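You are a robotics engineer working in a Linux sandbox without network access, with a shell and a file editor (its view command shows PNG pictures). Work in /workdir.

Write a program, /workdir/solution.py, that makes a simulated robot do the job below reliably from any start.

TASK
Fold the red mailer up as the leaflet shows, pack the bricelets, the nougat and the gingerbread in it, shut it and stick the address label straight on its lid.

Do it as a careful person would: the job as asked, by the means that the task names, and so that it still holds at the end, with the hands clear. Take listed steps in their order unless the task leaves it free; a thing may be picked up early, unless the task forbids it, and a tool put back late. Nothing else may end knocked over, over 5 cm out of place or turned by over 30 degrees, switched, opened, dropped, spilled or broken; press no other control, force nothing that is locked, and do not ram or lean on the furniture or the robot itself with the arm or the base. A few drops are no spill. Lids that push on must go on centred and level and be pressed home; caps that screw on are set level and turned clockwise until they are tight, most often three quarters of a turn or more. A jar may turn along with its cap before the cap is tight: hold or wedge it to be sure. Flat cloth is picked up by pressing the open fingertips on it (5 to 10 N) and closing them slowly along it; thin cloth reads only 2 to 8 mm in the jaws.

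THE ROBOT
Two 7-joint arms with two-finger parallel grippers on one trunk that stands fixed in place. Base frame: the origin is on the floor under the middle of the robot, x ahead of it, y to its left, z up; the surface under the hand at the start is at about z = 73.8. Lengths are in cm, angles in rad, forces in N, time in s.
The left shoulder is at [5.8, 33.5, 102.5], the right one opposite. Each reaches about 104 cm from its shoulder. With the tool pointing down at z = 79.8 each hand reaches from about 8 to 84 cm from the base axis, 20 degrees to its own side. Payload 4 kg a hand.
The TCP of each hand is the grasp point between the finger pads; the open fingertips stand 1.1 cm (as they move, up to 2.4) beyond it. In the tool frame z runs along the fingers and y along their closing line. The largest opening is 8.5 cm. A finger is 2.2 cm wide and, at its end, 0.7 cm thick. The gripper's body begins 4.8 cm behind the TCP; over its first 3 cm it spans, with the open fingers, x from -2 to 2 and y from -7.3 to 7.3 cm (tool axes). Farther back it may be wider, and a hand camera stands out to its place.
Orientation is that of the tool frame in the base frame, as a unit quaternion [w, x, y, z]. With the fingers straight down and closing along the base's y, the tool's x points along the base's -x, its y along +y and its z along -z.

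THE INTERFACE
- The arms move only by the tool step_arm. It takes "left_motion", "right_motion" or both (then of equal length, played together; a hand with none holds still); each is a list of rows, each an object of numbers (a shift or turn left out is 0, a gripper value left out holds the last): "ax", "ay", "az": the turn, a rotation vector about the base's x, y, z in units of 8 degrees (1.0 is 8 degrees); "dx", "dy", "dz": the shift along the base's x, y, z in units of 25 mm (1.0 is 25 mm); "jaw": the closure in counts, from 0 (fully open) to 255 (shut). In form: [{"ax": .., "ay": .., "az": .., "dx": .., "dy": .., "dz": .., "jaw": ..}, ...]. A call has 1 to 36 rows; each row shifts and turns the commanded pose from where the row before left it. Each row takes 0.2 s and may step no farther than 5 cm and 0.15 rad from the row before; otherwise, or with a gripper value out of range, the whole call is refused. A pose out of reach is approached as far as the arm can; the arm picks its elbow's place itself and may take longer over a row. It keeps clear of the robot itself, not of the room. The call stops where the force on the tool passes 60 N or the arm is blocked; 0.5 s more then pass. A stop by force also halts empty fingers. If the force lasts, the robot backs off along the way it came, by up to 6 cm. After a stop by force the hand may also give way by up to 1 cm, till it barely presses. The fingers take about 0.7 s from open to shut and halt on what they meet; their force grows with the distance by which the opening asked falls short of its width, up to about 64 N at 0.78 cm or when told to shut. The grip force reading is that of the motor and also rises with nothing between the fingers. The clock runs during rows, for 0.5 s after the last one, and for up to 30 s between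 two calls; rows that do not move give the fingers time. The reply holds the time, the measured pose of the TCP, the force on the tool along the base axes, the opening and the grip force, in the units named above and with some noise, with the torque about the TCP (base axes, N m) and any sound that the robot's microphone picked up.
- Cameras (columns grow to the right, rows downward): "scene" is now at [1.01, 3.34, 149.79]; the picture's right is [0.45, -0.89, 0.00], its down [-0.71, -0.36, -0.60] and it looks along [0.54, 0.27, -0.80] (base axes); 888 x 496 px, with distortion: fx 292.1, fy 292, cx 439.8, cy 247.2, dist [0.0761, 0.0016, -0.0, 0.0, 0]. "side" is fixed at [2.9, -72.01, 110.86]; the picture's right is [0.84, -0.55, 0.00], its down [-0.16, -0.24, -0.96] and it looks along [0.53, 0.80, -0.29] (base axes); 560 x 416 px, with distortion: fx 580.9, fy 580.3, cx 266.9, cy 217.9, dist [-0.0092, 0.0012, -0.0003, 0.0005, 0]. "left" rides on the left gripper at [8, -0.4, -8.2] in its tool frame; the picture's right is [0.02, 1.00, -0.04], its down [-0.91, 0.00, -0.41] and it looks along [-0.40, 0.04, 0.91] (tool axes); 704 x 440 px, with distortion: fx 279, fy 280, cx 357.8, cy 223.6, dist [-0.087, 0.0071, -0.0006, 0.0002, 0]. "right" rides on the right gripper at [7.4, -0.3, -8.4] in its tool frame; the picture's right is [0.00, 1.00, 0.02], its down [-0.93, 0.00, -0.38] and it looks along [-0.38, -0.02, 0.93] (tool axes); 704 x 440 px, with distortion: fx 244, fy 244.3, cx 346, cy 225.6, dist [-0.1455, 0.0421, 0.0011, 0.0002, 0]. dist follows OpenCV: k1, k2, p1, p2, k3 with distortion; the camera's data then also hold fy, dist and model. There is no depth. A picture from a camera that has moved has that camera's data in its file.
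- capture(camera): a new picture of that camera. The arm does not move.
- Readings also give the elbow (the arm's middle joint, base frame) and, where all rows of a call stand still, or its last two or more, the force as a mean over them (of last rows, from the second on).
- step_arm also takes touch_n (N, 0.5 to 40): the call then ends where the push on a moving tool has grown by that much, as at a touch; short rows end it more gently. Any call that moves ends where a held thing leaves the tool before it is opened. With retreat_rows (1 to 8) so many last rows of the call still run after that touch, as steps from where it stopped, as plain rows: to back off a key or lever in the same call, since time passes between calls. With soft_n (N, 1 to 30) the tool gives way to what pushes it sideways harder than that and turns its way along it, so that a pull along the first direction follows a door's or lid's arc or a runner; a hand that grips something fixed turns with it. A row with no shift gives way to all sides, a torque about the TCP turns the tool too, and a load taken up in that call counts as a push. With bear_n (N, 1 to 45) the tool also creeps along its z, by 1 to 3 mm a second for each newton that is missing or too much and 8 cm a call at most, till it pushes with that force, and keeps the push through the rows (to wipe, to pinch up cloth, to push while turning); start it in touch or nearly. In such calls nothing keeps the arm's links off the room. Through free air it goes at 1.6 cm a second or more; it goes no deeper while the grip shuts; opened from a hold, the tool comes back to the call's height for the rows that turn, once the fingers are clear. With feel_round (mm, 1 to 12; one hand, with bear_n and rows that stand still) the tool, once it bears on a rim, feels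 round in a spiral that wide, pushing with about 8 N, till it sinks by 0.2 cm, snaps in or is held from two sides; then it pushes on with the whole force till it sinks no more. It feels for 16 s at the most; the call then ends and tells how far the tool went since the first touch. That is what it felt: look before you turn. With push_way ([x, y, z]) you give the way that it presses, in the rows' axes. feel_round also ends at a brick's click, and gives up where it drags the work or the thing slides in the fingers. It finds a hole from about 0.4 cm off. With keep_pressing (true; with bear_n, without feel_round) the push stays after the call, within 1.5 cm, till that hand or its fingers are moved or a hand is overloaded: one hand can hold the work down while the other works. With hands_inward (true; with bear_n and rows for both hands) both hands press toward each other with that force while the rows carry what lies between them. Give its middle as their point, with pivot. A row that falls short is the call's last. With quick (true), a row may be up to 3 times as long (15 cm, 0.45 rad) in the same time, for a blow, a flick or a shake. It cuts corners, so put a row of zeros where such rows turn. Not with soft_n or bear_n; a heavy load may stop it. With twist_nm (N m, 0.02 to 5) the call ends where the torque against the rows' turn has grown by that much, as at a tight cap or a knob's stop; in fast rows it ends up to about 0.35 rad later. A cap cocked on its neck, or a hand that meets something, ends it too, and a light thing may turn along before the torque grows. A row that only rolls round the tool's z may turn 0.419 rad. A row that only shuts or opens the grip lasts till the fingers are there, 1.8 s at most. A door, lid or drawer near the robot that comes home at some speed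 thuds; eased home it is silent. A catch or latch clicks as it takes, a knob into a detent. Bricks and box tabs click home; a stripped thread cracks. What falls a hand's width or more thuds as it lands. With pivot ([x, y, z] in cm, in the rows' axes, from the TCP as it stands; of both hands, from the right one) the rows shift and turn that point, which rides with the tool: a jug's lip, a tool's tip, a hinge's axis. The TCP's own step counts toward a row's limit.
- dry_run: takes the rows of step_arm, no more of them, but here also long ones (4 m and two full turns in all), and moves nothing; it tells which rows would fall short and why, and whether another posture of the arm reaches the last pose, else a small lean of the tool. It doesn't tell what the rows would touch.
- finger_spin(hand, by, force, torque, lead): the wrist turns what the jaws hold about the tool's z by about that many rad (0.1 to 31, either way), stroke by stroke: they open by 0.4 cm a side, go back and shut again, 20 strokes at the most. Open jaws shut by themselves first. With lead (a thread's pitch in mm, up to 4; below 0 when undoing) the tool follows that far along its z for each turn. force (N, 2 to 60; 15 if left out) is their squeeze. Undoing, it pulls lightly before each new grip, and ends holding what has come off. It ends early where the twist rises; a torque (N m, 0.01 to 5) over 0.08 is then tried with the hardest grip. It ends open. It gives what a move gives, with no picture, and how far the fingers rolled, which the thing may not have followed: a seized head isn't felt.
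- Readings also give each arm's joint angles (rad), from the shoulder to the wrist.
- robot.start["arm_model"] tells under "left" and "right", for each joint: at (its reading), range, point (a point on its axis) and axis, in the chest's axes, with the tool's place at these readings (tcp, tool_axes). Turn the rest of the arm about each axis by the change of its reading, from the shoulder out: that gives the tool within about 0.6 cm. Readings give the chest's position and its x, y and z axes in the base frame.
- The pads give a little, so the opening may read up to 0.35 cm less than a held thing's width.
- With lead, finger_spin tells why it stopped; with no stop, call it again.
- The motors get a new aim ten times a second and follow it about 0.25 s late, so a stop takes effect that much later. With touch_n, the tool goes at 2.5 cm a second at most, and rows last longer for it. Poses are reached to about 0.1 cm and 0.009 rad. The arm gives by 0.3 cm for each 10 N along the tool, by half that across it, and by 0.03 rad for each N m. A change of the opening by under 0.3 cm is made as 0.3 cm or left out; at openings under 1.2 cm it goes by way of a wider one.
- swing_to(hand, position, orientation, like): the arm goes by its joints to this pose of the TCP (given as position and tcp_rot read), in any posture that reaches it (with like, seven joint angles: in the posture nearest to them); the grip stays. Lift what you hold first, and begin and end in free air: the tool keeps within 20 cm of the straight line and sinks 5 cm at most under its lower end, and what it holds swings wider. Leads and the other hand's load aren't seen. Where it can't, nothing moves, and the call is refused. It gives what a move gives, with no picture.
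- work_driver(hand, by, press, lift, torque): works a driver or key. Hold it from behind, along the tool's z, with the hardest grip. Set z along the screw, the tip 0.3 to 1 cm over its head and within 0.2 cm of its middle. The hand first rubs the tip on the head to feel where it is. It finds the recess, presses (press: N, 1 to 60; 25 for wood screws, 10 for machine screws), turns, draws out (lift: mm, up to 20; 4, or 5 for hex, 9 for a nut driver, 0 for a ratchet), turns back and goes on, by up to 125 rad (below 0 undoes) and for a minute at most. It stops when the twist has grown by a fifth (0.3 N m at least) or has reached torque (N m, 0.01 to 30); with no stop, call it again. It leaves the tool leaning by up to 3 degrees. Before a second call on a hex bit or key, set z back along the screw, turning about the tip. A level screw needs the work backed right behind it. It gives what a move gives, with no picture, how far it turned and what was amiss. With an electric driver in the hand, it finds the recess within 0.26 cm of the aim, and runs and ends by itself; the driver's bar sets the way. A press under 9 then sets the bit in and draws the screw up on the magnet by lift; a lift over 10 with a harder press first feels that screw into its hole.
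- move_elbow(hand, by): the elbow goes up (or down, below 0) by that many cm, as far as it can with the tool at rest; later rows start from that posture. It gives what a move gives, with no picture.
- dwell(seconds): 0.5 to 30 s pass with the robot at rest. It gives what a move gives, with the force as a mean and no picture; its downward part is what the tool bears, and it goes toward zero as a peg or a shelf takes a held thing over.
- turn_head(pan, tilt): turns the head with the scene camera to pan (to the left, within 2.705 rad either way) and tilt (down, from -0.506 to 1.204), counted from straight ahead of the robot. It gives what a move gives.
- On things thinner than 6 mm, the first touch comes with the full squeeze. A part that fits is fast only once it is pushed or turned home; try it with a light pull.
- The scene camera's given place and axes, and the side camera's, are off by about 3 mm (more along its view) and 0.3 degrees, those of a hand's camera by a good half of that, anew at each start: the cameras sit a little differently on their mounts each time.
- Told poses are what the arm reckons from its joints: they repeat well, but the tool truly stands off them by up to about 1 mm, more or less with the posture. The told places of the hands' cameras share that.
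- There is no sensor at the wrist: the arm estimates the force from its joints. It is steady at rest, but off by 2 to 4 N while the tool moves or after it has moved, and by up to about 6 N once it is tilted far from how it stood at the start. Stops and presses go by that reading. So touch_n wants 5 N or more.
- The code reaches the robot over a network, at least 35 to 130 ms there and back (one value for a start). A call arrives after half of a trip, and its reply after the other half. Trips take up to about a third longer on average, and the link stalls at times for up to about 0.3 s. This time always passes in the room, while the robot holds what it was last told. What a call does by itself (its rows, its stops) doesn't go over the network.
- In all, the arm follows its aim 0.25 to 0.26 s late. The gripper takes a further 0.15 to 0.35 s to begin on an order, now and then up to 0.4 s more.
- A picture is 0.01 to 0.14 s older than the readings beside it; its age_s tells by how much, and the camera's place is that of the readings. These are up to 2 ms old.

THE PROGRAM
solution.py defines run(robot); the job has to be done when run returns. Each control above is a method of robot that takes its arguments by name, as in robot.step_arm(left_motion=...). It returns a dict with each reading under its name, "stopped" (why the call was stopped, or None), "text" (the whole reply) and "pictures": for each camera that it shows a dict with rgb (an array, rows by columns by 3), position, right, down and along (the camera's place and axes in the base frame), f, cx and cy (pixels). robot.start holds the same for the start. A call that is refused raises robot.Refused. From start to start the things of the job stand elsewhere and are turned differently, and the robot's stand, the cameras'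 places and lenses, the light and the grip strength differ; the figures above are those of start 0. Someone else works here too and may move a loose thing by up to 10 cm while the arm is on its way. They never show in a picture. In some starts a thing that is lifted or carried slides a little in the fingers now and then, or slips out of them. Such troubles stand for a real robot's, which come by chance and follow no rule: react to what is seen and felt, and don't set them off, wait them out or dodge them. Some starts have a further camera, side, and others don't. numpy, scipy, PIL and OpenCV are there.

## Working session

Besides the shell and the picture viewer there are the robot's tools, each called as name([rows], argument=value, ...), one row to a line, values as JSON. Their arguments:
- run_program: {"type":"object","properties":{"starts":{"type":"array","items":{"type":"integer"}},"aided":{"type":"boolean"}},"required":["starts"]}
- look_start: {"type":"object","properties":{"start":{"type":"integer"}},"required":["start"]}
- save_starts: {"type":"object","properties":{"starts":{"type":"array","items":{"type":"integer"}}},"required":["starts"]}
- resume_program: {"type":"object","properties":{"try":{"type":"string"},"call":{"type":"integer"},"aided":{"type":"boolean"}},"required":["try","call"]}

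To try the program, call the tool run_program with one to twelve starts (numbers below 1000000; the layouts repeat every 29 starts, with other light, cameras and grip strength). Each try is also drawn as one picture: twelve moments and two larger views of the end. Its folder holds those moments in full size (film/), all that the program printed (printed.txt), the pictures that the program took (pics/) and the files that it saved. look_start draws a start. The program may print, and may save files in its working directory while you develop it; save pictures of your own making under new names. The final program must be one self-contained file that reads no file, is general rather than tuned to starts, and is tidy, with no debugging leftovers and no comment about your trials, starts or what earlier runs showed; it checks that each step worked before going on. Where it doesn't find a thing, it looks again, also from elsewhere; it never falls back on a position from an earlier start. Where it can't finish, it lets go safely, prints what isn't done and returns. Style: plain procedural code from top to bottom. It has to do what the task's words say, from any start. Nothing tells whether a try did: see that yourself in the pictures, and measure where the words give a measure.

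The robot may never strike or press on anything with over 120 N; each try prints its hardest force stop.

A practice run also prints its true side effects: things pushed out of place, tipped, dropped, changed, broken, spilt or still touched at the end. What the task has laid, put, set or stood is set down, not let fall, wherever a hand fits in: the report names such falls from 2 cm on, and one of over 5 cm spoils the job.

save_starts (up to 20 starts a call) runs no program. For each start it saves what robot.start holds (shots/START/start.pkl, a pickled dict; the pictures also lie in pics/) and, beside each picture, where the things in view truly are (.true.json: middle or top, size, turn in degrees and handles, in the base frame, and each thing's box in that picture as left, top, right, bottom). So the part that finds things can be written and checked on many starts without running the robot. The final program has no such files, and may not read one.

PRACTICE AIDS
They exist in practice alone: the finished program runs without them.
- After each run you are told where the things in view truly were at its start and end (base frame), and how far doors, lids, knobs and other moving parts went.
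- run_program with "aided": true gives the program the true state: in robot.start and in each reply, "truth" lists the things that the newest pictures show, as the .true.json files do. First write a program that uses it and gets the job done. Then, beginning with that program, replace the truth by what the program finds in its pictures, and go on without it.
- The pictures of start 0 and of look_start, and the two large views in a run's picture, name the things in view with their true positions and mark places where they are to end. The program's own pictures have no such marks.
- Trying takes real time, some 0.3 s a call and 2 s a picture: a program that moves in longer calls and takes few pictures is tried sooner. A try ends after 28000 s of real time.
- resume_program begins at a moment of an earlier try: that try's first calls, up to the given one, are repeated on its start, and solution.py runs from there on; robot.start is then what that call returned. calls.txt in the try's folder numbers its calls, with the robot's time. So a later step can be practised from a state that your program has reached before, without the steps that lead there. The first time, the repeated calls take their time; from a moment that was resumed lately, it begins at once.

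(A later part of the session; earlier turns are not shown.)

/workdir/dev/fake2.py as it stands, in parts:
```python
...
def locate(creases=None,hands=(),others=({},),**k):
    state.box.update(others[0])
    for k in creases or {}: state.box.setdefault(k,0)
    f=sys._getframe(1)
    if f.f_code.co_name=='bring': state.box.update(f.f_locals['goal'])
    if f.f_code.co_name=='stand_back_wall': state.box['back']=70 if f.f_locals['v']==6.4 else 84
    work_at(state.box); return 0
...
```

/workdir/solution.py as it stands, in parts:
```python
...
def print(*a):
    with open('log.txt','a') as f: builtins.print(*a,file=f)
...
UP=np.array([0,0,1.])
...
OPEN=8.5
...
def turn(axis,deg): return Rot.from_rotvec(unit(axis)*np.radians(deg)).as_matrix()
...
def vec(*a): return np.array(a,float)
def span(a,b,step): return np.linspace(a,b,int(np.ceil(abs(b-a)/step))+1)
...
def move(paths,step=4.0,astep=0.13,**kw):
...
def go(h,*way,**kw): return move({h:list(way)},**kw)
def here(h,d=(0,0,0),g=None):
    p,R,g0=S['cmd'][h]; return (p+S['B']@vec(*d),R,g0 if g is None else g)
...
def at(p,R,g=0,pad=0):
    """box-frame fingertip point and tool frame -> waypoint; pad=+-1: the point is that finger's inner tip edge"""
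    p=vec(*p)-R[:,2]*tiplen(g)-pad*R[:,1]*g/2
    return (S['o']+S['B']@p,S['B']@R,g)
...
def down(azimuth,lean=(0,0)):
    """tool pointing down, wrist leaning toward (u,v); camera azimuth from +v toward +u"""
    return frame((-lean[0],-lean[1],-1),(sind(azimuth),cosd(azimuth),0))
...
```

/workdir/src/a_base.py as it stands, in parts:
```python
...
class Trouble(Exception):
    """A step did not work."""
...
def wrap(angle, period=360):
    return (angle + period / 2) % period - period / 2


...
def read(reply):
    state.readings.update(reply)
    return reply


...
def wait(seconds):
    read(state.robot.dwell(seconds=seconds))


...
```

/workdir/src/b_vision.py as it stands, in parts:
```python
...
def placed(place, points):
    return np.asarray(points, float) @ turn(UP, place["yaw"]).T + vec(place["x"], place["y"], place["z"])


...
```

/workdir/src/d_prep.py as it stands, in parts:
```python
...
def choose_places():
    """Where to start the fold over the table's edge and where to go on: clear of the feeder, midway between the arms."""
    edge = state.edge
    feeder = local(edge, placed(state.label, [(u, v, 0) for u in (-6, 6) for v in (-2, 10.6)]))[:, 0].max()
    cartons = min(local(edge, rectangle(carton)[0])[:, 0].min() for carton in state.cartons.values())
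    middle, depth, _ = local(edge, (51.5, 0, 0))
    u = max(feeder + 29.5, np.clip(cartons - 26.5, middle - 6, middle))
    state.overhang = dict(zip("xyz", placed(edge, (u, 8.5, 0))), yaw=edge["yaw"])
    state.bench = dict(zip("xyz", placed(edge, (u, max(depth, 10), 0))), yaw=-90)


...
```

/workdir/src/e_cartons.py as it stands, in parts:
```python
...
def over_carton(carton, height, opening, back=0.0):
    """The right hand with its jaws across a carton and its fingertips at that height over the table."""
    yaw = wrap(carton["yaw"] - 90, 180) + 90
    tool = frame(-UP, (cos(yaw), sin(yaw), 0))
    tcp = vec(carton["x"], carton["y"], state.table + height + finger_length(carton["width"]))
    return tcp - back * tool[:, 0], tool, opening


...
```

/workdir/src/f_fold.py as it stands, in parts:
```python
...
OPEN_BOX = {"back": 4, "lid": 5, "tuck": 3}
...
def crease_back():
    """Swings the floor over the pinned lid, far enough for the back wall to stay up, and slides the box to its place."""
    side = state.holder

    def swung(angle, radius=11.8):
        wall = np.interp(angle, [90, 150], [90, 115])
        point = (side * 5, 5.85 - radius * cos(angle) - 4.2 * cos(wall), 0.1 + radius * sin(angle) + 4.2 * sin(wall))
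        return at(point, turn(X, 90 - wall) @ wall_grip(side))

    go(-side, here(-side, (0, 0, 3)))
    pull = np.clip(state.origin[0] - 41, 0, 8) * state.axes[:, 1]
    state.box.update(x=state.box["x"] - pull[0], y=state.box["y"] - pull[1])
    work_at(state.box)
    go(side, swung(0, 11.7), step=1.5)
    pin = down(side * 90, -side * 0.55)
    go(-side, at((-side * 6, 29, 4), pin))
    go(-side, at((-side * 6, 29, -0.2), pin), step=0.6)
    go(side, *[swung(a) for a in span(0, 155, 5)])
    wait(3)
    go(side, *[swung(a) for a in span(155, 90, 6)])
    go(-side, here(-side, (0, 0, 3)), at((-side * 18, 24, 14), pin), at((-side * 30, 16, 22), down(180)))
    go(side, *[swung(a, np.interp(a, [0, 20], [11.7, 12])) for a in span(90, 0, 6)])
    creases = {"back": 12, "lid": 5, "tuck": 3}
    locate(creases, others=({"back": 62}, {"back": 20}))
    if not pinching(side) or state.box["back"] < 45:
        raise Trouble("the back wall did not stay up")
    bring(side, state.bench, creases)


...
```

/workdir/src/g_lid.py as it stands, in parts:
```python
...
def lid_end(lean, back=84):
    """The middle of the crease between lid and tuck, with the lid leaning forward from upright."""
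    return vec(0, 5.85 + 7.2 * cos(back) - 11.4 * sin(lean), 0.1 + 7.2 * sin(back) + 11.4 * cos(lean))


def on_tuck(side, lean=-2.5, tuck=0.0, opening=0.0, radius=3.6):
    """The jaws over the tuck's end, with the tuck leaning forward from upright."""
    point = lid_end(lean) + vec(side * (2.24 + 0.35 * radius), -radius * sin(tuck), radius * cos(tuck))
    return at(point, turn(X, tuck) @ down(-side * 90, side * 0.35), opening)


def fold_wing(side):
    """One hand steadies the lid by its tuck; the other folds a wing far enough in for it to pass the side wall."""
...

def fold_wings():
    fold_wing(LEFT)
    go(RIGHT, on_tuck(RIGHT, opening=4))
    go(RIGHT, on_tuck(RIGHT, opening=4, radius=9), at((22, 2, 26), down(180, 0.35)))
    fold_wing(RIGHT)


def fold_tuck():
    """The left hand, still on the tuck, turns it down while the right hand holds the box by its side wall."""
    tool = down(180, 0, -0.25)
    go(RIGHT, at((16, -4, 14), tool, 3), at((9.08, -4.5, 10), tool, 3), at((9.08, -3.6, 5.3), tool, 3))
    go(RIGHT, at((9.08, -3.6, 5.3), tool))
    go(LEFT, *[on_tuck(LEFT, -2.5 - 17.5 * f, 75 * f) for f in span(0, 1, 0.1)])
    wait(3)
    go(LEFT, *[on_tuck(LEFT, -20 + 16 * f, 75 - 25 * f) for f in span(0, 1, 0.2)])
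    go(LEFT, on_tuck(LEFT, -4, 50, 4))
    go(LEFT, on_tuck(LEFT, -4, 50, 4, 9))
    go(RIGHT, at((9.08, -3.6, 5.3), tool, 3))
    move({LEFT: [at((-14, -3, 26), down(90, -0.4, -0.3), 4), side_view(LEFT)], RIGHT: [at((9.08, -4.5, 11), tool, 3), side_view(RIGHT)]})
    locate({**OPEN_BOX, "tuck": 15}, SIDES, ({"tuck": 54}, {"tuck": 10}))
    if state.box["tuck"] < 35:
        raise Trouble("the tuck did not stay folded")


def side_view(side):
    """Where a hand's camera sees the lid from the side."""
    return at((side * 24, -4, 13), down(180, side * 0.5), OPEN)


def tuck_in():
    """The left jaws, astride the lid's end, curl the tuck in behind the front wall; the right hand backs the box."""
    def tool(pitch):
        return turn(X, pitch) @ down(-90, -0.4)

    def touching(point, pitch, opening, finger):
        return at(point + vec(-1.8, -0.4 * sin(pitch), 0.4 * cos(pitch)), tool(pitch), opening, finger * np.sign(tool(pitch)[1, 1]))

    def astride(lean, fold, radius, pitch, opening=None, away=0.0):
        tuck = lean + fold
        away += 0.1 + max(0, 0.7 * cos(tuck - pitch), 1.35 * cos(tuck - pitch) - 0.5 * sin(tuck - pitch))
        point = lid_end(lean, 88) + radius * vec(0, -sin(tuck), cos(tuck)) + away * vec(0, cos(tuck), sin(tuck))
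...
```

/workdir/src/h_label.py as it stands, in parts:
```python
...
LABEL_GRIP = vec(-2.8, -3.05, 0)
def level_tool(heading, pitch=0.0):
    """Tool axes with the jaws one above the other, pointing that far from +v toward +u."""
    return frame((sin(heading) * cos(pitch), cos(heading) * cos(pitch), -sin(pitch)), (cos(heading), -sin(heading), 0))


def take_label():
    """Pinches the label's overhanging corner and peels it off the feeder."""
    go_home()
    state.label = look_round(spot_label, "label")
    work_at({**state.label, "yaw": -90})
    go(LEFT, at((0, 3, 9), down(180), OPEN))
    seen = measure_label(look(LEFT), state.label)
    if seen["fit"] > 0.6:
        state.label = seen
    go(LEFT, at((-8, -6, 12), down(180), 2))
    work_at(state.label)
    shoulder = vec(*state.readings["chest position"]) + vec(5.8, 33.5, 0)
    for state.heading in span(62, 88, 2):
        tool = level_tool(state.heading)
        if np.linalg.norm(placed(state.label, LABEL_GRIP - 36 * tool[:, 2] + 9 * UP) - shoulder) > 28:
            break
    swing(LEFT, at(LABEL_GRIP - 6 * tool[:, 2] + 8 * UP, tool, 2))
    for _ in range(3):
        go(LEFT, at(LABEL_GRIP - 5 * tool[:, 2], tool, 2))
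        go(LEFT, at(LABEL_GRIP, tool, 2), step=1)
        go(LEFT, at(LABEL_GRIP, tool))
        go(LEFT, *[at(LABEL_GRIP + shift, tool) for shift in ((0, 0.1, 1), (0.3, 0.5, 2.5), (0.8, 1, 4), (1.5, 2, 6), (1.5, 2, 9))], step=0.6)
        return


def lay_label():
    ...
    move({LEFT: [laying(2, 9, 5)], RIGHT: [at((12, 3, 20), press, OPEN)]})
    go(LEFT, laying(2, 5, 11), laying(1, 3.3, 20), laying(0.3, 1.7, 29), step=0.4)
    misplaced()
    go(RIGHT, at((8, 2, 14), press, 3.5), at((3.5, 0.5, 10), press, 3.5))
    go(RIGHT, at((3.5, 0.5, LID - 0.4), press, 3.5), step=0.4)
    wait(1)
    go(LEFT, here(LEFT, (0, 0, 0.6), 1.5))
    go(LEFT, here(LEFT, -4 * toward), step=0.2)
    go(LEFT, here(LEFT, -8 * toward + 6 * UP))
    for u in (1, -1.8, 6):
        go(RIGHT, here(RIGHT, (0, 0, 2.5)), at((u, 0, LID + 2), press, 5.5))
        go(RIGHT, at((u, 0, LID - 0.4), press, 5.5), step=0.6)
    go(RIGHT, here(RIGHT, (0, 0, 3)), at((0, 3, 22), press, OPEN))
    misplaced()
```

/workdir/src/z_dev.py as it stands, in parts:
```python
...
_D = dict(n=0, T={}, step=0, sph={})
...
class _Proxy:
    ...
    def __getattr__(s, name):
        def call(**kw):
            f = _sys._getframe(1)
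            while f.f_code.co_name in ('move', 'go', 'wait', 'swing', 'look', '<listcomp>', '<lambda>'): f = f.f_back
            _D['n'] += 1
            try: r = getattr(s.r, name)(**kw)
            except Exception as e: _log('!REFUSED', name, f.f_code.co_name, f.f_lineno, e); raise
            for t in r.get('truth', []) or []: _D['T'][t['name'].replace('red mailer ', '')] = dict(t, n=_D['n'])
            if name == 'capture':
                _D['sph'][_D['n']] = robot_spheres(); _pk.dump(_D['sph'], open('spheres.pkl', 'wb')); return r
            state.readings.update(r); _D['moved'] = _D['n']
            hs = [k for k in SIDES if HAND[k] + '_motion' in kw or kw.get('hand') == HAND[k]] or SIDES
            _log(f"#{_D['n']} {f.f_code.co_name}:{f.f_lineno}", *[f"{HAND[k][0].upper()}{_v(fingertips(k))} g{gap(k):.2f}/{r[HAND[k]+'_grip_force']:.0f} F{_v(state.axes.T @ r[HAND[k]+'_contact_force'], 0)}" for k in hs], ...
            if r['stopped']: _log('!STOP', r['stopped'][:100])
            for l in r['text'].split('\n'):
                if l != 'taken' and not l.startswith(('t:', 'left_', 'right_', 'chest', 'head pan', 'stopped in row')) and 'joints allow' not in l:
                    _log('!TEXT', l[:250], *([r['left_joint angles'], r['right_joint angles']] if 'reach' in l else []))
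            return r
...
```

```bash
cd /workdir && python3 - <<'E'
import re
def sub(f,*pairs):
    s=open(f).read()
    for a,b in pairs:
        assert a in s,(f,a)
        s=s.replace(a,b)
    open(f,'w').write(s)
open('dev/ed.py','w').write('''def sub(f,*pairs):
    import glob
    f=glob.glob(f'/workdir/src/{f}_*.py')[0] if len(f)==1 else f
    s=open(f).read()
    for a,b in pairs:
        assert a in s,(f,a)
        s=s.replace(a,b)
    open(f,'w').write(s)
def put(f,name,text):
    """replace the top-level function `name` by text"""
    import glob,re
    f=glob.glob(f'/workdir/src/{f}_*.py')[0]; s=open(f).read()
    m=re.search(r'^def '+name+r'\\(.*?(?=^[^\\s)]|\\Z)',s,re.M|re.S); assert m,name
    open(f,'w').write(s[:m.start()]+(text.strip('\\n')+'\\n\\n\\n' if text.strip() else '')+s[m.end():])
''')
sub('src/f_fold.py',("pin = down(side * 90, -side * 0.55)","pin = down(side * 90, -side * 0.55, -0.15)"))
sub('src/e_cartons.py',('wrap(carton["yaw"] - 90, 180) + 90','wrap(carton["yaw"] - 10, 180) + 10'))
sub('src/d_prep.py',('(51.5, 0, 0)','(53, 0, 0)'))
s=open('src/g_lid.py').read()
a=s.index('def fold_wings')
s=s[:a]+'''def fold_wings():
    side = state.holder
    fold_wing(side)
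    go(-side, on_tuck(-side, opening=4))
    go(-side, on_tuck(-side, opening=4, radius=9), at((-side * 22, 2, 26), down(180, -side * 0.35)))
    fold_wing(-side)


def side_view(side):
    """Where a hand's camera sees the lid from the side."""
    return at((side * 24, 1, 12), down(side * 90, side * 0.4), OPEN)


def fold_tuck():
    """The hand that is still on the tuck turns it down while the other holds the box by its side wall."""
    side, tool = state.holder, down(180, 0, -0.25)
    u = -side * 9.08
    go(-side, at((-side * 16, -4, 14), tool, 3), at((u, -4.5, 10), tool, 3), at((u, -3.6, 5.3), tool, 3))
    go(-side, at((u, -3.6, 5.3), tool))
    go(side, *[on_tuck(side, -2.5 - 17.5 * f, 75 * f) for f in span(0, 1, 0.1)])
    wait(3)
    go(side, *[on_tuck(side, -20 + 16 * f, 75 - 25 * f) for f in span(0, 1, 0.2)])
    go(side, on_tuck(side, -4, 50, 4))
    go(side, on_tuck(side, -4, 50, 4, 9))
    go(-side, at((u, -3.6, 5.3), tool, 3))
    go(-side, at((u, -4.5, 10), tool, 3), at((-side * 22, -3, 12), tool, 3))
    go(side, here(side, (side * 18, 2, 0)))
    move({s: [side_view(s)] for s in SIDES})
    locate({**OPEN_BOX, "tuck": 15}, SIDES, ({"tuck": 54}, {"tuck": 10}))
    if state.box["tuck"] < 35:
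        raise Trouble("the tuck did not stay folded")


def tuck_in(side):
    """Jaws astride the lid's end curl the tuck in behind the front wall, while the other hand backs the box."""
    def touching(point, pitch, opening, finger):
        tool = turn(X, pitch) @ down(side * 90, side * 0.4)
        return at(point + vec(side * 1.8, -0.4 * sin(pitch), 0.4 * cos(pitch)), tool, opening, finger * np.sign(tool[1, 1]))

    def astride(lean, fold, radius, pitch, opening=None, away=0.0):
        tuck = lean + fold
        away += 0.1 + max(0, 0.7 * cos(tuck - pitch), 1.35 * cos(tuck - pitch) - 0.5 * sin(tuck - pitch))
        point = lid_end(lean, 88) + radius * vec(0, -sin(tuck), cos(tuck)) + away * vec(0, cos(tuck), sin(tuck))
        return touching(point, pitch, opening or radius * sin(fold) / cos(lean - pitch) + 0.2, -1)

    def on_lid(lean, pitch, opening):
        point = lid_end(lean, 88) + 3.3 * vec(0, sin(lean), -cos(lean)) + 0.1 * vec(0, cos(lean), sin(lean))
        return touching(point, pitch, opening, 1)

    lean, fold = np.clip(state.box["back"] + state.box["lid"] - 90, -10, 50), state.box["tuck"]
    backing = down(0, -side * 0.15, 0.1)
    move({side: [at((side * 20, 6, 28), down(side * 90, side * 0.4), OPEN), astride(lean, 47 - lean, 2.5, 0, OPEN, 5)],
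          -side: [at((-side * 24, 8, 14), down(-side * 45), OPEN), at((-side * 24, 12, 12), down(0), OPEN)]})
    go(side, *[astride(lean + (50 - lean) * f, fold + (66 - fold) * f, 2 + 0.8 * f, 0, OPEN) for f in span(0, 1, 0.1)])
    go(-side, at((-side * 18, 11, 6), backing, OPEN), at((0, 10.5, 5), backing, OPEN))
    go(-side, at((0, 7, 5), backing, OPEN), step=1)
    go(side, *[astride(50 + 2 * f, 66 + 44 * f, 2.8 + 0.8 * f, 17 * f) for f in span(0, 1, 0.08)])
    go(side, *[astride(52 + 16 * f, 110 - 6 * f, 3.6 - 0.4 * f, 17 + 10 * f) for f in span(0, 1, 0.2)])
    go(side, on_lid(69, 20, 4.3))
    go(-side, at((0, 11, 8), backing, OPEN), at((-side * 18, 11, 18), backing, OPEN))
    go(side, on_lid(69, 15, 4.6), on_lid(70, 0, 6.5), on_lid(72, 0, OPEN), step=0.5, turn_step=0.06)
    go(side, *[on_lid(a, 0, OPEN) for a in span(72, 93, 2)], touch_n=10)
    go(side, here(side, (side * 3, 0, 9)))


def shut_lid():
    for _ in range(3):
        tuck_in(state.holder)
        move({side: [side_view(side)] for side in SIDES})
        locate({"front": 3, "back": 3, "lid": 10, "tuck": 10}, SIDES,
               ({"back": 90, "lid": 90, "tuck": 90}, {"back": 88, "lid": 45, "tuck": 60}))
        if state.box["back"] + state.box["lid"] > 172:
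            return
    raise Trouble("the lid did not stay shut")


'''
open('src/g_lid.py','w').write(s)
sub('src/h_label.py',('''    for state.heading in span(62, 88, 2):
        tool = level_tool(state.heading)
        if np.linalg.norm(placed(state.label, LABEL_GRIP - 36 * tool[:, 2] + 9 * UP) - shoulder) > 28:
            break
''','''    for state.heading in sorted(span(50, 90, 2), key=lambda heading: abs(heading - 70)):
        tool = level_tool(state.heading)
        if 33 < np.linalg.norm(placed(state.label, LABEL_GRIP - 36 * tool[:, 2]) - shoulder) < 67:
            break
'''),("here(LEFT, -8 * toward + 6 * UP)","here(LEFT, (-9, 1, 5))"))
sub('src/z_dev.py',("            if r['stopped']:","            with open('joints.txt', 'a') as o: print(_D['n'], f.f_code.co_name, *r['left_joint angles'], *r['right_joint angles'], file=o)\n            if r['stopped']:"))
E
dev/mk
```

```text
(no output)
```

run_program(starts=[0,2,10,11], aided=true)

```text
start 0: the program ran to its end; ended at 302 s after 156 calls; force stops 0; side effects: gp wafers broken; gp nougat broken; gp ginger broken; picture: runs/036_start0/film.png
truly, at the start (base frame, cm): red mailer middle [41.3, 10.6, 73.9], turned -86.0 degrees; bricelets middle [34.7, -22.1, 74.6], turned -73.0 degrees; red mailer inside top [41.7, 10.7, 74.0], turned -86.0 degrees; nougat middle [46.8, -25.9, 74.6], turned 56.0 degrees; gingerbread middle [57.8, -21.2, 74.6], turned 56.0 degrees; address label middle [48.0, 40.5, 81.3], turned -64.0 degrees; red mailer left back ear middle [49.8, 22.9, 73.9], turned to 0.0 degrees (shut 90.0, open 0.0); red mailer left outer wall middle [40.4, 23.6, 73.9], turned to -0.0 degrees (shut 90.0, open 0.0); red mailer left wall top middle [40.2, 27.4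, 73.9], turned to 0.0 degrees (shut 90.0, open 0.0); red mailer left lid wing middle [59.4, 23.1, 73.9], turned to 0.0 degrees (shut 90.0, open 0.0); red mailer left inner wall middle [40.0, 31.1, 73.9], turned to 0.0 degrees (shut 90.0, open 0.0); label feeder middle [51.4, 42.2, 77.5], turned -64.0 degrees; red mailer back wall middle [50.7, 11.2, 73.9], turned to -0.0 degrees (shut 90.0, open 0.0); red mailer right inner wall middle [42.6, -9.9, 73.9], turned to 0.0 degrees (shut 90.0, open 0.0); red mailer lid middle [60.0, 11.8, 73.9], turned to 0.0 degrees (shut 90.0, open 0.0); red mailer right wall top middle [42.4, -6.1, 73.9], turned to 0.0 degrees (shut 90.0, open 0.0)
truly, at the end (base frame, cm): red mailer middle [56.4, 4.9, 73.9], turned -85.0 degrees; bricelets middle [54.4, -36.1, 74.6], turned 0.0 degrees; red mailer inside top [56.8, 5.0, 74.0], turned -85.0 degrees; nougat middle [44.3, -29.6, 74.6], turned 56.0 degrees; gingerbread middle [63.4, -25.1, 74.6], turned 56.0 degrees; address label middle [48.0, 40.5, 81.3], turned -64.0 degrees; red mailer left inner wall middle [55.4, 15.8, 81.6], turned to 71.2 degrees (shut 90.0, open 0.0); red mailer left wall top middle [55.1, 18.8, 79.7], turned to 28.9 degrees (shut 90.0, open 0.0); red mailer left front ear middle [48.8, 13.7, 78.1], turned to 81.3 degrees (shut 90.0, open 0.0); red mailer left lid wing middle [64.1, 16.9, 86.5], turned to 1.4 degrees (shut 90.0, open 0.0); red mailer left outer wall middle [55.3, 16.5, 76.7], turned to 50.5 degrees (shut 90.0, open 0.0); red mailer left back ear middle [59.6, 14.7, 77.8], turned to 82.6 degrees (shut 90.0, open 0.0); red mailer tuck flap middle [67.3, 5.9, 95.2], turned to 0.2 degrees (shut 90.0, open 0.0); red mailer lid middle [65.2, 5.7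, 86.5], turned to 0.8 degrees (shut 90.0, open 0.0); red mailer right front ear middle [49.1, -7.5, 76.2], turned to 0.8 degrees (shut 90.0, open 0.0); red mailer front wall middle [47.9, 4.1, 76.2], turned to 41.1 degrees (shut 90.0, open 0.0)
truly, parts that move: red mailer left back ear turns from 90 (shut) to 0 (open) degrees: 0 at the start, 0 to 147.6 on the way, 82.6 at the end; red mailer left outer wall turns from 90 (shut) to 0 (open) degrees: -0 at the start, -0.5 to 90.4 on the way, 50.5 at the end; red mailer left wall top turns from 90 (shut) to 0 (open) degrees: 0 at the start, 0 to 62.3 on the way, 28.9 at the end; red mailer left lid wing turns from 90 (shut) to 0 (open) degrees: 0 at the start, 0 to 8.2 on the way, 1.4 at the end; red mailer left inner wall turns from 90 (shut) to 0 (open) degrees: 0 at the start, 0 to 128.2 on the way, 71.2 at the end; red mailer back wall turns from 90 (shut) to 0 (open) degrees: -0 at the start, -0 to 146.7 on the way, 78.6 at the end; red mailer right inner wall turns from 90 (shut) to 0 (open) degrees: 0 at the start, 0 to 1.2 on the way, 1.2 at the end; red mailer lid turns from 90 (shut) to 0 (open) degrees: 0 at the start, -0.2 to 13.6 on the way, 0.8 at the end
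Stopped: the mailer is not seen as it should be. Not done: build the second side, pack the bricelets, pack the nougat, pack the gingerbread, fold the wings, fold the tuck, shut the lid, take the label, stick the label on.

start 2: the program ran to its end; ended at 135 s after 75 calls; force stops 0; side effects: none; picture: runs/036_start2/film.png
truly, at the start (base frame, cm): red mailer middle [49.1, -9.3, 75.0], turned -109.0 degrees; bricelets middle [42.6, -31.4, 76.0], turned 1.0 degrees; red mailer inside top [49.5, -9.4, 75.1], turned -109.0 degrees; nougat middle [59.8, -35.7, 75.7], turned 103.0 degrees; gingerbread middle [70.1, -37.6, 75.7], turned -128.0 degrees; address label middle [47.0, 33.5, 82.4], turned -98.0 degrees; red mailer right inner wall middle [42.4, -28.8, 75.0], turned to -0.1 degrees (shut 90.0, open 0.0); red mailer left front ear middle [44.1, 4.8, 75.0], turned to -0.0 degrees (shut 90.0, open 0.0); red mailer right wall top middle [43.7, -25.2, 75.0], turned to -0.1 degrees (shut 90.0, open 0.0); red mailer right outer wall middle [44.9, -21.6, 75.0], turned to 0.1 degrees (shut 90.0, open 0.0); red mailer left wall top middle [54.5, 6.6, 75.0], turned to -0.0 degrees (shut 90.0, open 0.0); red mailer left inner wall middle [55.7, 10.1, 75.0], turned to -0.0 degrees (shut 90.0, open 0.0); red mailer left outer wall middle [53.3, 2.9, 75.0], turned to 0.0 degrees (shut 90.0, open 0.0); red mailer right back ear middle [54.1, -23.4, 75.0], turned to 0.0 degrees (shut 90.0, open 0.0); red mailer right front ear middle [36.5, -17.4, 75.0], turned to 0.0 degrees (shut 90.0, open 0.0); red mailer front wall middle [40.2, -6.3, 75.0], turned to 0.0 degrees (shut 90.0, open 0.0)
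truly, at the end (base frame, cm): red mailer middle [48.2, -9.0, 75.0], turned -108.0 degrees; bricelets middle [52.5, -51.4, 75.8], turned 1.0 degrees; red mailer inside top [48.6, -9.1, 75.1], turned -108.0 degrees; nougat middle [57.0, -39.4, 75.7], turned 104.0 degrees; gingerbread middle [70.1, -37.6, 75.7], turned -128.0 degrees; address label middle [47.0, 33.5, 82.4], turned -98.0 degrees; red mailer right front ear middle [35.8, -17.2, 75.0], turned to 0.0 degrees (shut 90.0, open 0.0); red mailer front wall middle [39.3, -6.0, 75.0], turned to -0.5 degrees (shut 90.0, open 0.0); label feeder middle [50.7, 33.0, 78.7], turned -98.0 degrees; red mailer right outer wall middle [44.2, -21.3, 75.0], turned to 0.0 degrees (shut 90.0, open 0.0); red mailer right wall top middle [43.0, -24.9, 75.0], turned to -0.1 degrees (shut 90.0, open 0.0); red mailer left front ear middle [43.1, 5.1, 75.0], turned to 0.0 degrees (shut 90.0, open 0.0); red mailer right inner wall middle [41.8, -28.5, 75.0], turned to 0.1 degrees (shut 90.0, open 0.0); red mailer left outer wall middle [52.3, 3.3, 75.0], turned to 0.0 degrees (shut 90.0, open 0.0); red mailer right back ear middle [53.4, -23.0, 75.0], turned to 0.0 degrees (shut 90.0, open 0.0); red mailer back wall middle [57.2, -11.9, 75.0], turned to 0.1 degrees (shut 90.0, open 0.0)
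truly, parts that move: red mailer right inner wall turns from 90 (shut) to 0 (open) degrees: -0.1 at the start, -0.1 to 0.1 on the way, 0.1 at the end; red mailer left front ear turns from 90 (shut) to 0 (open) degrees: -0 at the start, -0 to -0 on the way, 0 at the end; red mailer right wall top turns from 90 (shut) to 0 (open) degrees: -0.1 at the start, -0.1 to -0.1 on the way, -0.1 at the end; red mailer right outer wall turns from 90 (shut) to 0 (open) degrees: 0.1 at the start, 0 to 0.1 on the way, 0 at the end; red mailer left wall top turns from 90 (shut) to 0 (open) degrees: -0 at the start, -0 to -0 on the way, -0 at the end; red mailer left inner wall turns from 90 (shut) to 0 (open) degrees: -0 at the start, -0 to -0 on the way, -0 at the end; red mailer left outer wall turns from 90 (shut) to 0 (open) degrees: 0 at the start, 0 to 0 on the way, 0 at the end; red mailer right back ear turns from 90 (shut) to 0 (open) degrees: 0 at the start, 0 to 0 on the way, 0 at the end
Stopped: the mailer does not follow the hand. Not done: raise the front wall, raise the back wall, build the first side, build the second side, pack the bricelets, pack the nougat, pack the gingerbread, fold the wings, fold the tuck, shut the lid, take the label, stick the label on.

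start 10: the program ran to its end; ended at 15 s after 16 calls; force stops 0; side effects: none; picture: runs/036_start10/film.png
truly, at the start (base frame, cm): red mailer middle [56.7, 8.4, 74.5], turned -131.0 degrees; bricelets middle [54.4, -37.7, 75.2], turned 90.0 degrees; red mailer inside top [57.0, 8.1, 74.6], turned -131.0 degrees; nougat middle [63.3, -31.8, 75.2], turned -96.0 degrees; gingerbread middle [76.5, -34.7, 75.2], turned 111.0 degrees; address label middle [57.1, 36.8, 81.9], turned -88.0 degrees; red mailer front wall middle [49.5, 14.5, 74.5], turned to 0.0 degrees (shut 90.0, open 0.0); red mailer left front ear middle [57.3, 23.3, 74.5], turned to -0.0 degrees (shut 90.0, open 0.0); red mailer left outer wall middle [65.1, 18.2, 74.5], turned to -0.0 degrees (shut 90.0, open 0.0); red mailer right front ear middle [42.0, 5.6, 74.5], turned to -0.0 degrees (shut 90.0, open 0.0); red mailer left wall top middle [67.6, 21.1, 74.5], turned to 0.0 degrees (shut 90.0, open 0.0); red mailer right outer wall middle [48.2, -1.4, 74.5], turned to -0.0 degrees (shut 90.0, open 0.0); red mailer back wall middle [63.8, 2.2, 74.5], turned to -0.0 degrees (shut 90.0, open 0.0); label feeder middle [60.9, 36.9, 78.1], turned -88.0 degrees; red mailer left inner wall middle [70.1, 23.9, 74.5], turned to 0.0 degrees (shut 90.0, open 0.0); red mailer left back ear middle [71.3, 11.1, 74.5], turned to 0.0 degrees (shut 90.0, open 0.0)
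truly, at the end (base frame, cm): red mailer middle [56.7, 8.4, 74.5], turned -131.0 degrees; bricelets middle [54.4, -37.7, 75.2], turned 90.0 degrees; red mailer inside top [57.0, 8.1, 74.6], turned -131.0 degrees; nougat middle [63.3, -31.8, 75.2], turned -96.0 degrees; gingerbread middle [76.5, -34.7, 75.2], turned 111.0 degrees; address label middle [57.1, 36.8, 81.9], turned -88.0 degrees; label feeder middle [60.9, 36.9, 78.1], turned -88.0 degrees; red mailer left front ear middle [57.3, 23.3, 74.5], turned to -0.0 degrees (shut 90.0, open 0.0); red mailer front wall middle [49.5, 14.5, 74.5], turned to 0.0 degrees (shut 90.0, open 0.0); red mailer left outer wall middle [65.1, 18.2, 74.5], turned to -0.0 degrees (shut 90.0, open 0.0); red mailer left wall top middle [67.6, 21.1, 74.5], turned to 0.0 degrees (shut 90.0, open 0.0); red mailer left inner wall middle [70.1, 23.9, 74.5], turned to 0.0 degrees (shut 90.0, open 0.0); red mailer right lid wing middle [63.6, -12.5, 74.5], turned to 0.0 degrees (shut 90.0, open 0.0); red mailer right inner wall middle [43.2, -7.2, 74.5], turned to 0.0 degrees (shut 90.0, open 0.0); red mailer right back ear middle [56.0, -6.6, 74.5], turned to 0.0 degrees (shut 90.0, open 0.0); red mailer right front ear middle [42.0, 5.6, 74.5], turned to -0.0 degrees (shut 90.0, open 0.0)
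truly, parts that move: red mailer front wall turns from 90 (shut) to 0 (open) degrees: 0 at the start, 0 to 0 on the way, 0 at the end; red mailer left front ear turns from 90 (shut) to 0 (open) degrees: -0 at the start, -0 to -0 on the way, -0 at the end; red mailer left outer wall turns from 90 (shut) to 0 (open) degrees: -0 at the start, -0 to -0 on the way, -0 at the end; red mailer right front ear turns from 90 (shut) to 0 (open) degrees: -0 at the start, -0 to -0 on the way, -0 at the end; red mailer left wall top turns from 90 (shut) to 0 (open) degrees: 0 at the start, 0 to 0 on the way, 0 at the end; red mailer right outer wall turns from 90 (shut) to 0 (open) degrees: -0 at the start, -0 to -0 on the way, -0 at the end; red mailer back wall turns from 90 (shut) to 0 (open) degrees: -0 at the start, -0 to -0 on the way, -0 at the end; red mailer left inner wall turns from 90 (shut) to 0 (open) degrees: 0 at the start, 0 to 0 on the way, 0 at the end
Stopped: the mailer is not in sight. Not done: find the things, make room, raise the front wall, raise the back wall, build the first side, build the second side, pack the bricelets, pack the nougat, pack the gingerbread, fold the wings, fold the tuck, shut the lid, take the label, stick the label on.

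start 11: the program ran to its end; ended at 120 s after 50 calls; force stops 0; side effects: none; picture: runs/036_start11/film.png
truly, at the start (base frame, cm): red mailer middle [40.8, 0.8, 73.3], turned -42.0 degrees; bricelets middle [37.3, -37.5, 74.1], turned -167.0 degrees; red mailer inside top [41.1, 1.1, 73.4], turned -42.0 degrees; nougat middle [47.5, -32.9, 74.0], turned -87.0 degrees; gingerbread middle [58.5, -29.9, 74.0], turned 169.0 degrees; address label middle [38.3, 37.5, 80.7], turned -69.0 degrees; red mailer back wall middle [47.2, 7.8, 73.3], turned to -0.0 degrees (shut 90.0, open 0.0); red mailer lid middle [53.5, 14.7, 73.3], turned to 0.0 degrees (shut 90.0, open 0.0); red mailer right lid wing middle [61.8, 7.2, 73.3], turned to 0.0 degrees (shut 90.0, open 0.0); red mailer right back ear middle [55.8, -0.2, 73.3], turned to 0.0 degrees (shut 90.0, open 0.0); red mailer tuck flap middle [59.6, 21.4, 73.3], turned to -0.0 degrees (shut 90.0, open 0.0); red mailer right outer wall middle [50.4, -7.9, 73.3], turned to -0.0 degrees (shut 90.0, open 0.0); red mailer left lid wing middle [45.2, 22.3, 73.3], turned to 0.0 degrees (shut 90.0, open 0.0); red mailer left back ear middle [38.4, 15.6, 73.3], turned to 0.0 degrees (shut 90.0, open 0.0); red mailer right wall top middle [53.3, -10.5, 73.3], turned to 0.0 degrees (shut 90.0, open 0.0); red mailer right inner wall middle [56.0, -13.0, 73.3], turned to 0.0 degrees (shut 90.0, open 0.0)
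truly, at the end (base frame, cm): red mailer middle [39.0, 1.1, 73.3], turned -45.0 degrees; bricelets middle [37.3, -37.5, 74.1], turned -167.0 degrees; red mailer inside top [39.3, 1.4, 73.4], turned -45.0 degrees; nougat middle [47.5, -32.9, 74.0], turned -87.0 degrees; gingerbread middle [58.5, -29.9, 74.0], turned 169.0 degrees; address label middle [38.3, 37.5, 80.7], turned -69.0 degrees; red mailer back wall middle [45.6, 7.9, 73.3], turned to -0.0 degrees (shut 90.0, open 0.0); red mailer left back ear middle [37.2, 16.0, 73.3], turned to 0.0 degrees (shut 90.0, open 0.0); red mailer left outer wall middle [29.8, 10.3, 73.3], turned to -0.0 degrees (shut 90.0, open 0.0); red mailer left wall top middle [27.1, 13.0, 73.3], turned to 0.0 degrees (shut 90.0, open 0.0); red mailer front wall middle [32.3, -5.5, 73.3], turned to 0.0 degrees (shut 90.0, open 0.0); red mailer left front ear middle [24.1, 2.8, 73.3], turned to 0.1 degrees (shut 90.0, open 0.0); red mailer lid middle [52.2, 14.5, 73.3], turned to 0.0 degrees (shut 90.0, open 0.0); red mailer left inner wall middle [24.4, 15.6, 73.3], turned to -0.0 degrees (shut 90.0, open 0.0); red mailer left lid wing middle [44.3, 22.4, 73.3], turned to 0.0 degrees (shut 90.0, open 0.0); red mailer right back ear middle [53.8, -0.5, 73.3], turned to 0.0 degrees (shut 90.0, open 0.0)
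truly, parts that move: red mailer back wall turns from 90 (shut) to 0 (open) degrees: -0 at the start, -0 to -0 on the way, -0 at the end; red mailer lid turns from 90 (shut) to 0 (open) degrees: 0 at the start, 0 to 0 on the way, 0 at the end; red mailer right lid wing turns from 90 (shut) to 0 (open) degrees: 0 at the start, 0 to 0 on the way, 0 at the end; red mailer right back ear turns from 90 (shut) to 0 (open) degrees: 0 at the start, 0 to 0 on the way, 0 at the end; red mailer tuck flap turns from 90 (shut) to 0 (open) degrees: -0 at the start, -0 to -0 on the way, -0 at the end; red mailer right outer wall turns from 90 (shut) to 0 (open) degrees: -0 at the start, -0 to -0 on the way, 0 at the end; red mailer left lid wing turns from 90 (shut) to 0 (open) degrees: 0 at the start, 0 to 0 on the way, 0 at the end; red mailer left back ear turns from 90 (shut) to 0 (open) degrees: 0 at the start, 0 to 0 on the way, 0 at the end
Stopped: the mailer does not follow the hand. Not done: raise the front wall, raise the back wall, build the first side, build the second side, pack the bricelets, pack the nougat, pack the gingerbread, fold the wings, fold the tuck, shut the lid, take the label, stick the label on.
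```

```bash
cd /workdir; grep -v '^=' runs/036_start0/log.txt | awk '/STEP 1/,/STEP 2/' | cut -d'|' -f1 | head -16; grep -E '^=(cal|noug)' runs/036_start0/log.txt | cut -c1-330; echo; grep -E 'pick|aside' runs/036_start2/log.txt | cut -d'|' -f1 | head -12; for s in 2 11; do grep -E '^=cal' runs/036_start$s/log.txt | cut -c1-40;  grep -E 'press_floor|bring|calibrate' runs/036_start$s/log.txt | sed -n '5,10p' | cut -c1-120; done; grep -E 'press_floor|bring|calibrate' runs/036_start0/log.txt | sed -n '5,10p'| cut -c1-120;  cut -c1-60,330-400 runs/036_start10/log.txt | head -8
```

```text
STEP 1 make_room () call 25 t 39.1 [-0.658, 0.621, -1.302, 1.408, 0.593, 1.546, 2.541] [-0.578, 0.513, -1.063, 1.401, 0.449, 1.485, 2.67]
#26 pick:725 R(41.1 -1.9 12.2) g8.51/0 F(-0 -1 2) 
#28 pick:735 R(36.7 2.2 3.3) g5.47/0 F(1 -0 1) 
#30 pick:738 R(36.7 2.2 0.7) g5.47/0 F(2 -1 2) 
#31 pick:740 R(36.7 2.2 0.5) g4.19/0 F(1 -1 2) 
#32 pick:740 R(36.7 2.2 0.4) g3.80/0 F(-1 -2 3) 
#33 pick:740 R(36.7 2.2 0.4) g3.60/5 F(-0 -1 2) 
#34 pick:740 R(36.7 2.2 0.4) g3.20/7 F(-0 -1 3) 
!TEXT heard: crack
#35 pick:740 R(36.7 2.2 0.4) g2.95/8 F(-0 -1 3) 
#36 pick:743 R(36.8 2.2 3.1) g2.95/8 F(0 0 0) 
#37 set_aside:754 R(40.3 -0.5 3.0) g2.95/8 F(-1 -0 1) 
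#38 set_aside:756 R(40.3 -0.5 0.4) g2.95/8 F(0 1 2) 
#39 set_aside:757 R(40.3 -0.5 0.8) g5.53/0 F(0 0 3) 
#40 set_aside:758 R(41.2 5.3 31.0) g8.32/0 F(-0 1 0) 
#42 pick:725 R(26.2 -11.1 11.9) g8.32/0 F(2 1 1) 
=cal x=41.21 y=10.70 z=73.76 yaw=-86.5 floor=0.0 front=0.0 back=0.0 lid=0.0 tuck=0.0 front ear-1=0.0 back ear-1=0.0 wing-1=0.0 outer-1=0.0 top-1=0.0 inner-1=0.0 front ear1=0.0 back ear1=0.0 wing1=0.0 outer1=0.0 top1=0.0 inner1=0.0 fit=0.99 (-0.2 0.2 0.4 -0.4 -0.1 0.1 0.1 0.2 0.1 -0.1 -0.1 0.4 0.1 0.0 0.4 0.0 -0.1 0.4) {'name': '
=nougat x=46.09 y=-25.55 z=75.36 length=10.7 width=4.30 yaw=56.2 fit=1.00 | err (-0.7 0.4 0.8) 0.2 [11.0, 3.8, 1.6] t0
=nougat x=46.63 y=-25.91 z=75.36 length=10.9 width=3.84 yaw=55.8 fit=1.00 | err (-0.2 -0.0 0.8) -0.2 [11.0, 3.8, 1.6] t0
=nougat x=46.68 y=-25.82 z=75.36 length=10.9 width=3.77 yaw=55.7 fit=1.00 | err (-0.1 0.1 0.8) -0.3 [11.0, 3.8, 1.6] t0
=nougat x=43.66 y=-29.24 z=75.36 length=10.6 width=3.69 yaw=55.8 fit=0.93 | err (-0.6 0.4 0.8) -0.2 [11.0, 3.8, 1.6] t0

#26 pick:725 R(16.7 14.0 13.0) g8.51/0 F(0 -0 0) 
#28 pick:735 R(21.9 17.9 4.1) g5.44/0 F(1 -1 -0) 
#30 pick:738 R(21.9 17.9 1.4) g5.44/0 F(1 -1 1) 
#31 pick:740 R(21.9 17.9 1.2) g4.13/0 F(0 -1 1) 
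#32 pick:740 R(21.9 17.9 1.2) g3.84/1 F(1 -1 1) 
#33 pick:740 R(21.9 17.9 1.2) g3.68/18 F(1 -1 1) 
#34 pick:743 R(21.9 17.9 3.8) g3.68/18 F(0 -2 -2) 
#35 set_aside:754 R(26.2 16.6 3.8) g3.68/18 F(-2 1 -2) 
#36 set_aside:756 R(26.2 16.7 1.3) g3.68/17 F(1 1 3) 
#37 set_aside:757 R(26.2 16.7 1.6) g5.44/0 F(1 1 4) 
#38 set_aside:758 R(19.8 7.2 30.9) g8.40/0 F(1 0 0) 
#39 set_aside:758 R(19.6 6.9 31.6) g8.40/0 F(1 -0 -1) 
=cal x=49.11 y=-9.34 z=74.89 yaw=-109.0 
#15 calibrate:618 L(-37.2 -12.9 31.1) g8.51/0 F(1 1 -0) R(2.3 -0.2 12.0) g8.51/0 F(1 -0 1) | (0.4 -0.7 1.2) 0 t0 
#16 calibrate:619 R(2.3 -0.1 3.0) g8.51/0 F(-1 -2 2) | (0.4 -0.7 1.2) 0 t0 
#17 calibrate:620 R(2.3 -0.1 1.3) g8.51/0 F(0 -1 3) | (0.4 -0.7 1.2) 0 t0 
#18 calibrate:622 R(19.7 6.9 30.7) g8.51/0 F(0 -0 1) | (0.4 -0.7 1.2) 0 t0 
#56 press_floor:816 R(3.7 2.5 1.0) g8.51/0 F(-0 1 2) | (-0.0 -0.0 0.1) -0 t0 
#58 press_floor:819 R(3.7 2.5 0.2) g8.56/3 F(5 -5 24) | (-0.0 -0.0 0.1) -0 t0 
=cal x=40.79 y=0.72 z=73.16 yaw=-42.1 fl
#15 calibrate:618 L(-2.2 0.3 12.0) g8.52/0 F(1 1 -1) R(27.6 -16.8 31.1) g8.52/0 F(-0 0 -2) | (0.0 -0.1 -0.5) 0 t0 
#16 calibrate:619 L(-2.1 0.2 3.0) g8.52/0 F(2 0 0) | (0.0 -0.1 -0.5) 0 t0 
#17 calibrate:620 L(-2.1 0.3 -0.4) g8.52/1 F(2 1 2) | (0.0 -0.1 -0.5) 0 t0 
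#18 calibrate:622 L(-12.9 27.7 30.8) g8.52/0 F(2 -0 0) | (0.0 -0.1 -0.5) 0 t0 
#27 press_floor:816 R(3.8 2.5 1.8) g8.52/0 F(-1 -0 -0) | (-0.0 0.1 0.1) 0 t0 
#29 press_floor:819 R(3.8 2.5 0.2) g8.56/0 F(-1 -3 9) | (-0.0 0.1 0.1) 0 t0 
#15 calibrate:618 L(-2.2 0.0 11.9) g8.51/0 F(-3 -0 1) R(41.1 5.4 31.0) g8.51/0 F(-0 1 1) | (-0.2 -0.8 0.1) 0 t0 
#16 calibrate:619 L(-2.2 0.0 3.0) g8.51/0 F(-1 0 1) | (-0.2 -0.8 0.1) 0 t0 
#17 calibrate:620 L(-2.2 -0.0 0.1) g8.51/0 F(-0 -0 4) | (-0.2 -0.8 0.1) 0 t0 
#18 calibrate:622 L(-19.1 9.1 30.9) g8.51/0 F(-0 -1 1) | (-0.2 -0.8 0.1) 0 t0 
#75 press_floor:816 L(-4.0 2.6 1.4) g8.51/0 F(-2 -0 1) | (0.1 0.1 0.1) 0 t0 
#77 press_floor:819 L(-4.0 2.6 0.2) g8.57/2 F(-3 -4 20) | (0.1 0.1 0.1) 0 t0 
STEP 0 survey () call 0 t 0.0 [-0.019, 0.557, -0.632, 1.396,
#1 survey:637 L(52.0 15.7 97.9) g8.50/0 F(0 0 0) R(47.9 -25.
#2 survey:640 L(50.0 30.0 104.7) g8.50/0 F(0 -2 -0) | (56.7 
#3 survey:640 R(50.0 -30.1 104.7) g8.50/0 F(-2 2 -0) | (56.7
!lowfit x=58.04 y=8.24 z=73.80 yaw=-130.0 floor=0.0 front=0.
#5 look_round:596 L(50.0 30.0 104.7) g8.50/0 F(0 -2 -0) R(50
#7 look_round:599 L(50.0 30.0 104.7) g8.50/0 F(0 -2 -0) R(50
!lowfit x=58.02 y=8.43 z=73.80 yaw=-130.0 floor=0.0 front=0.
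```

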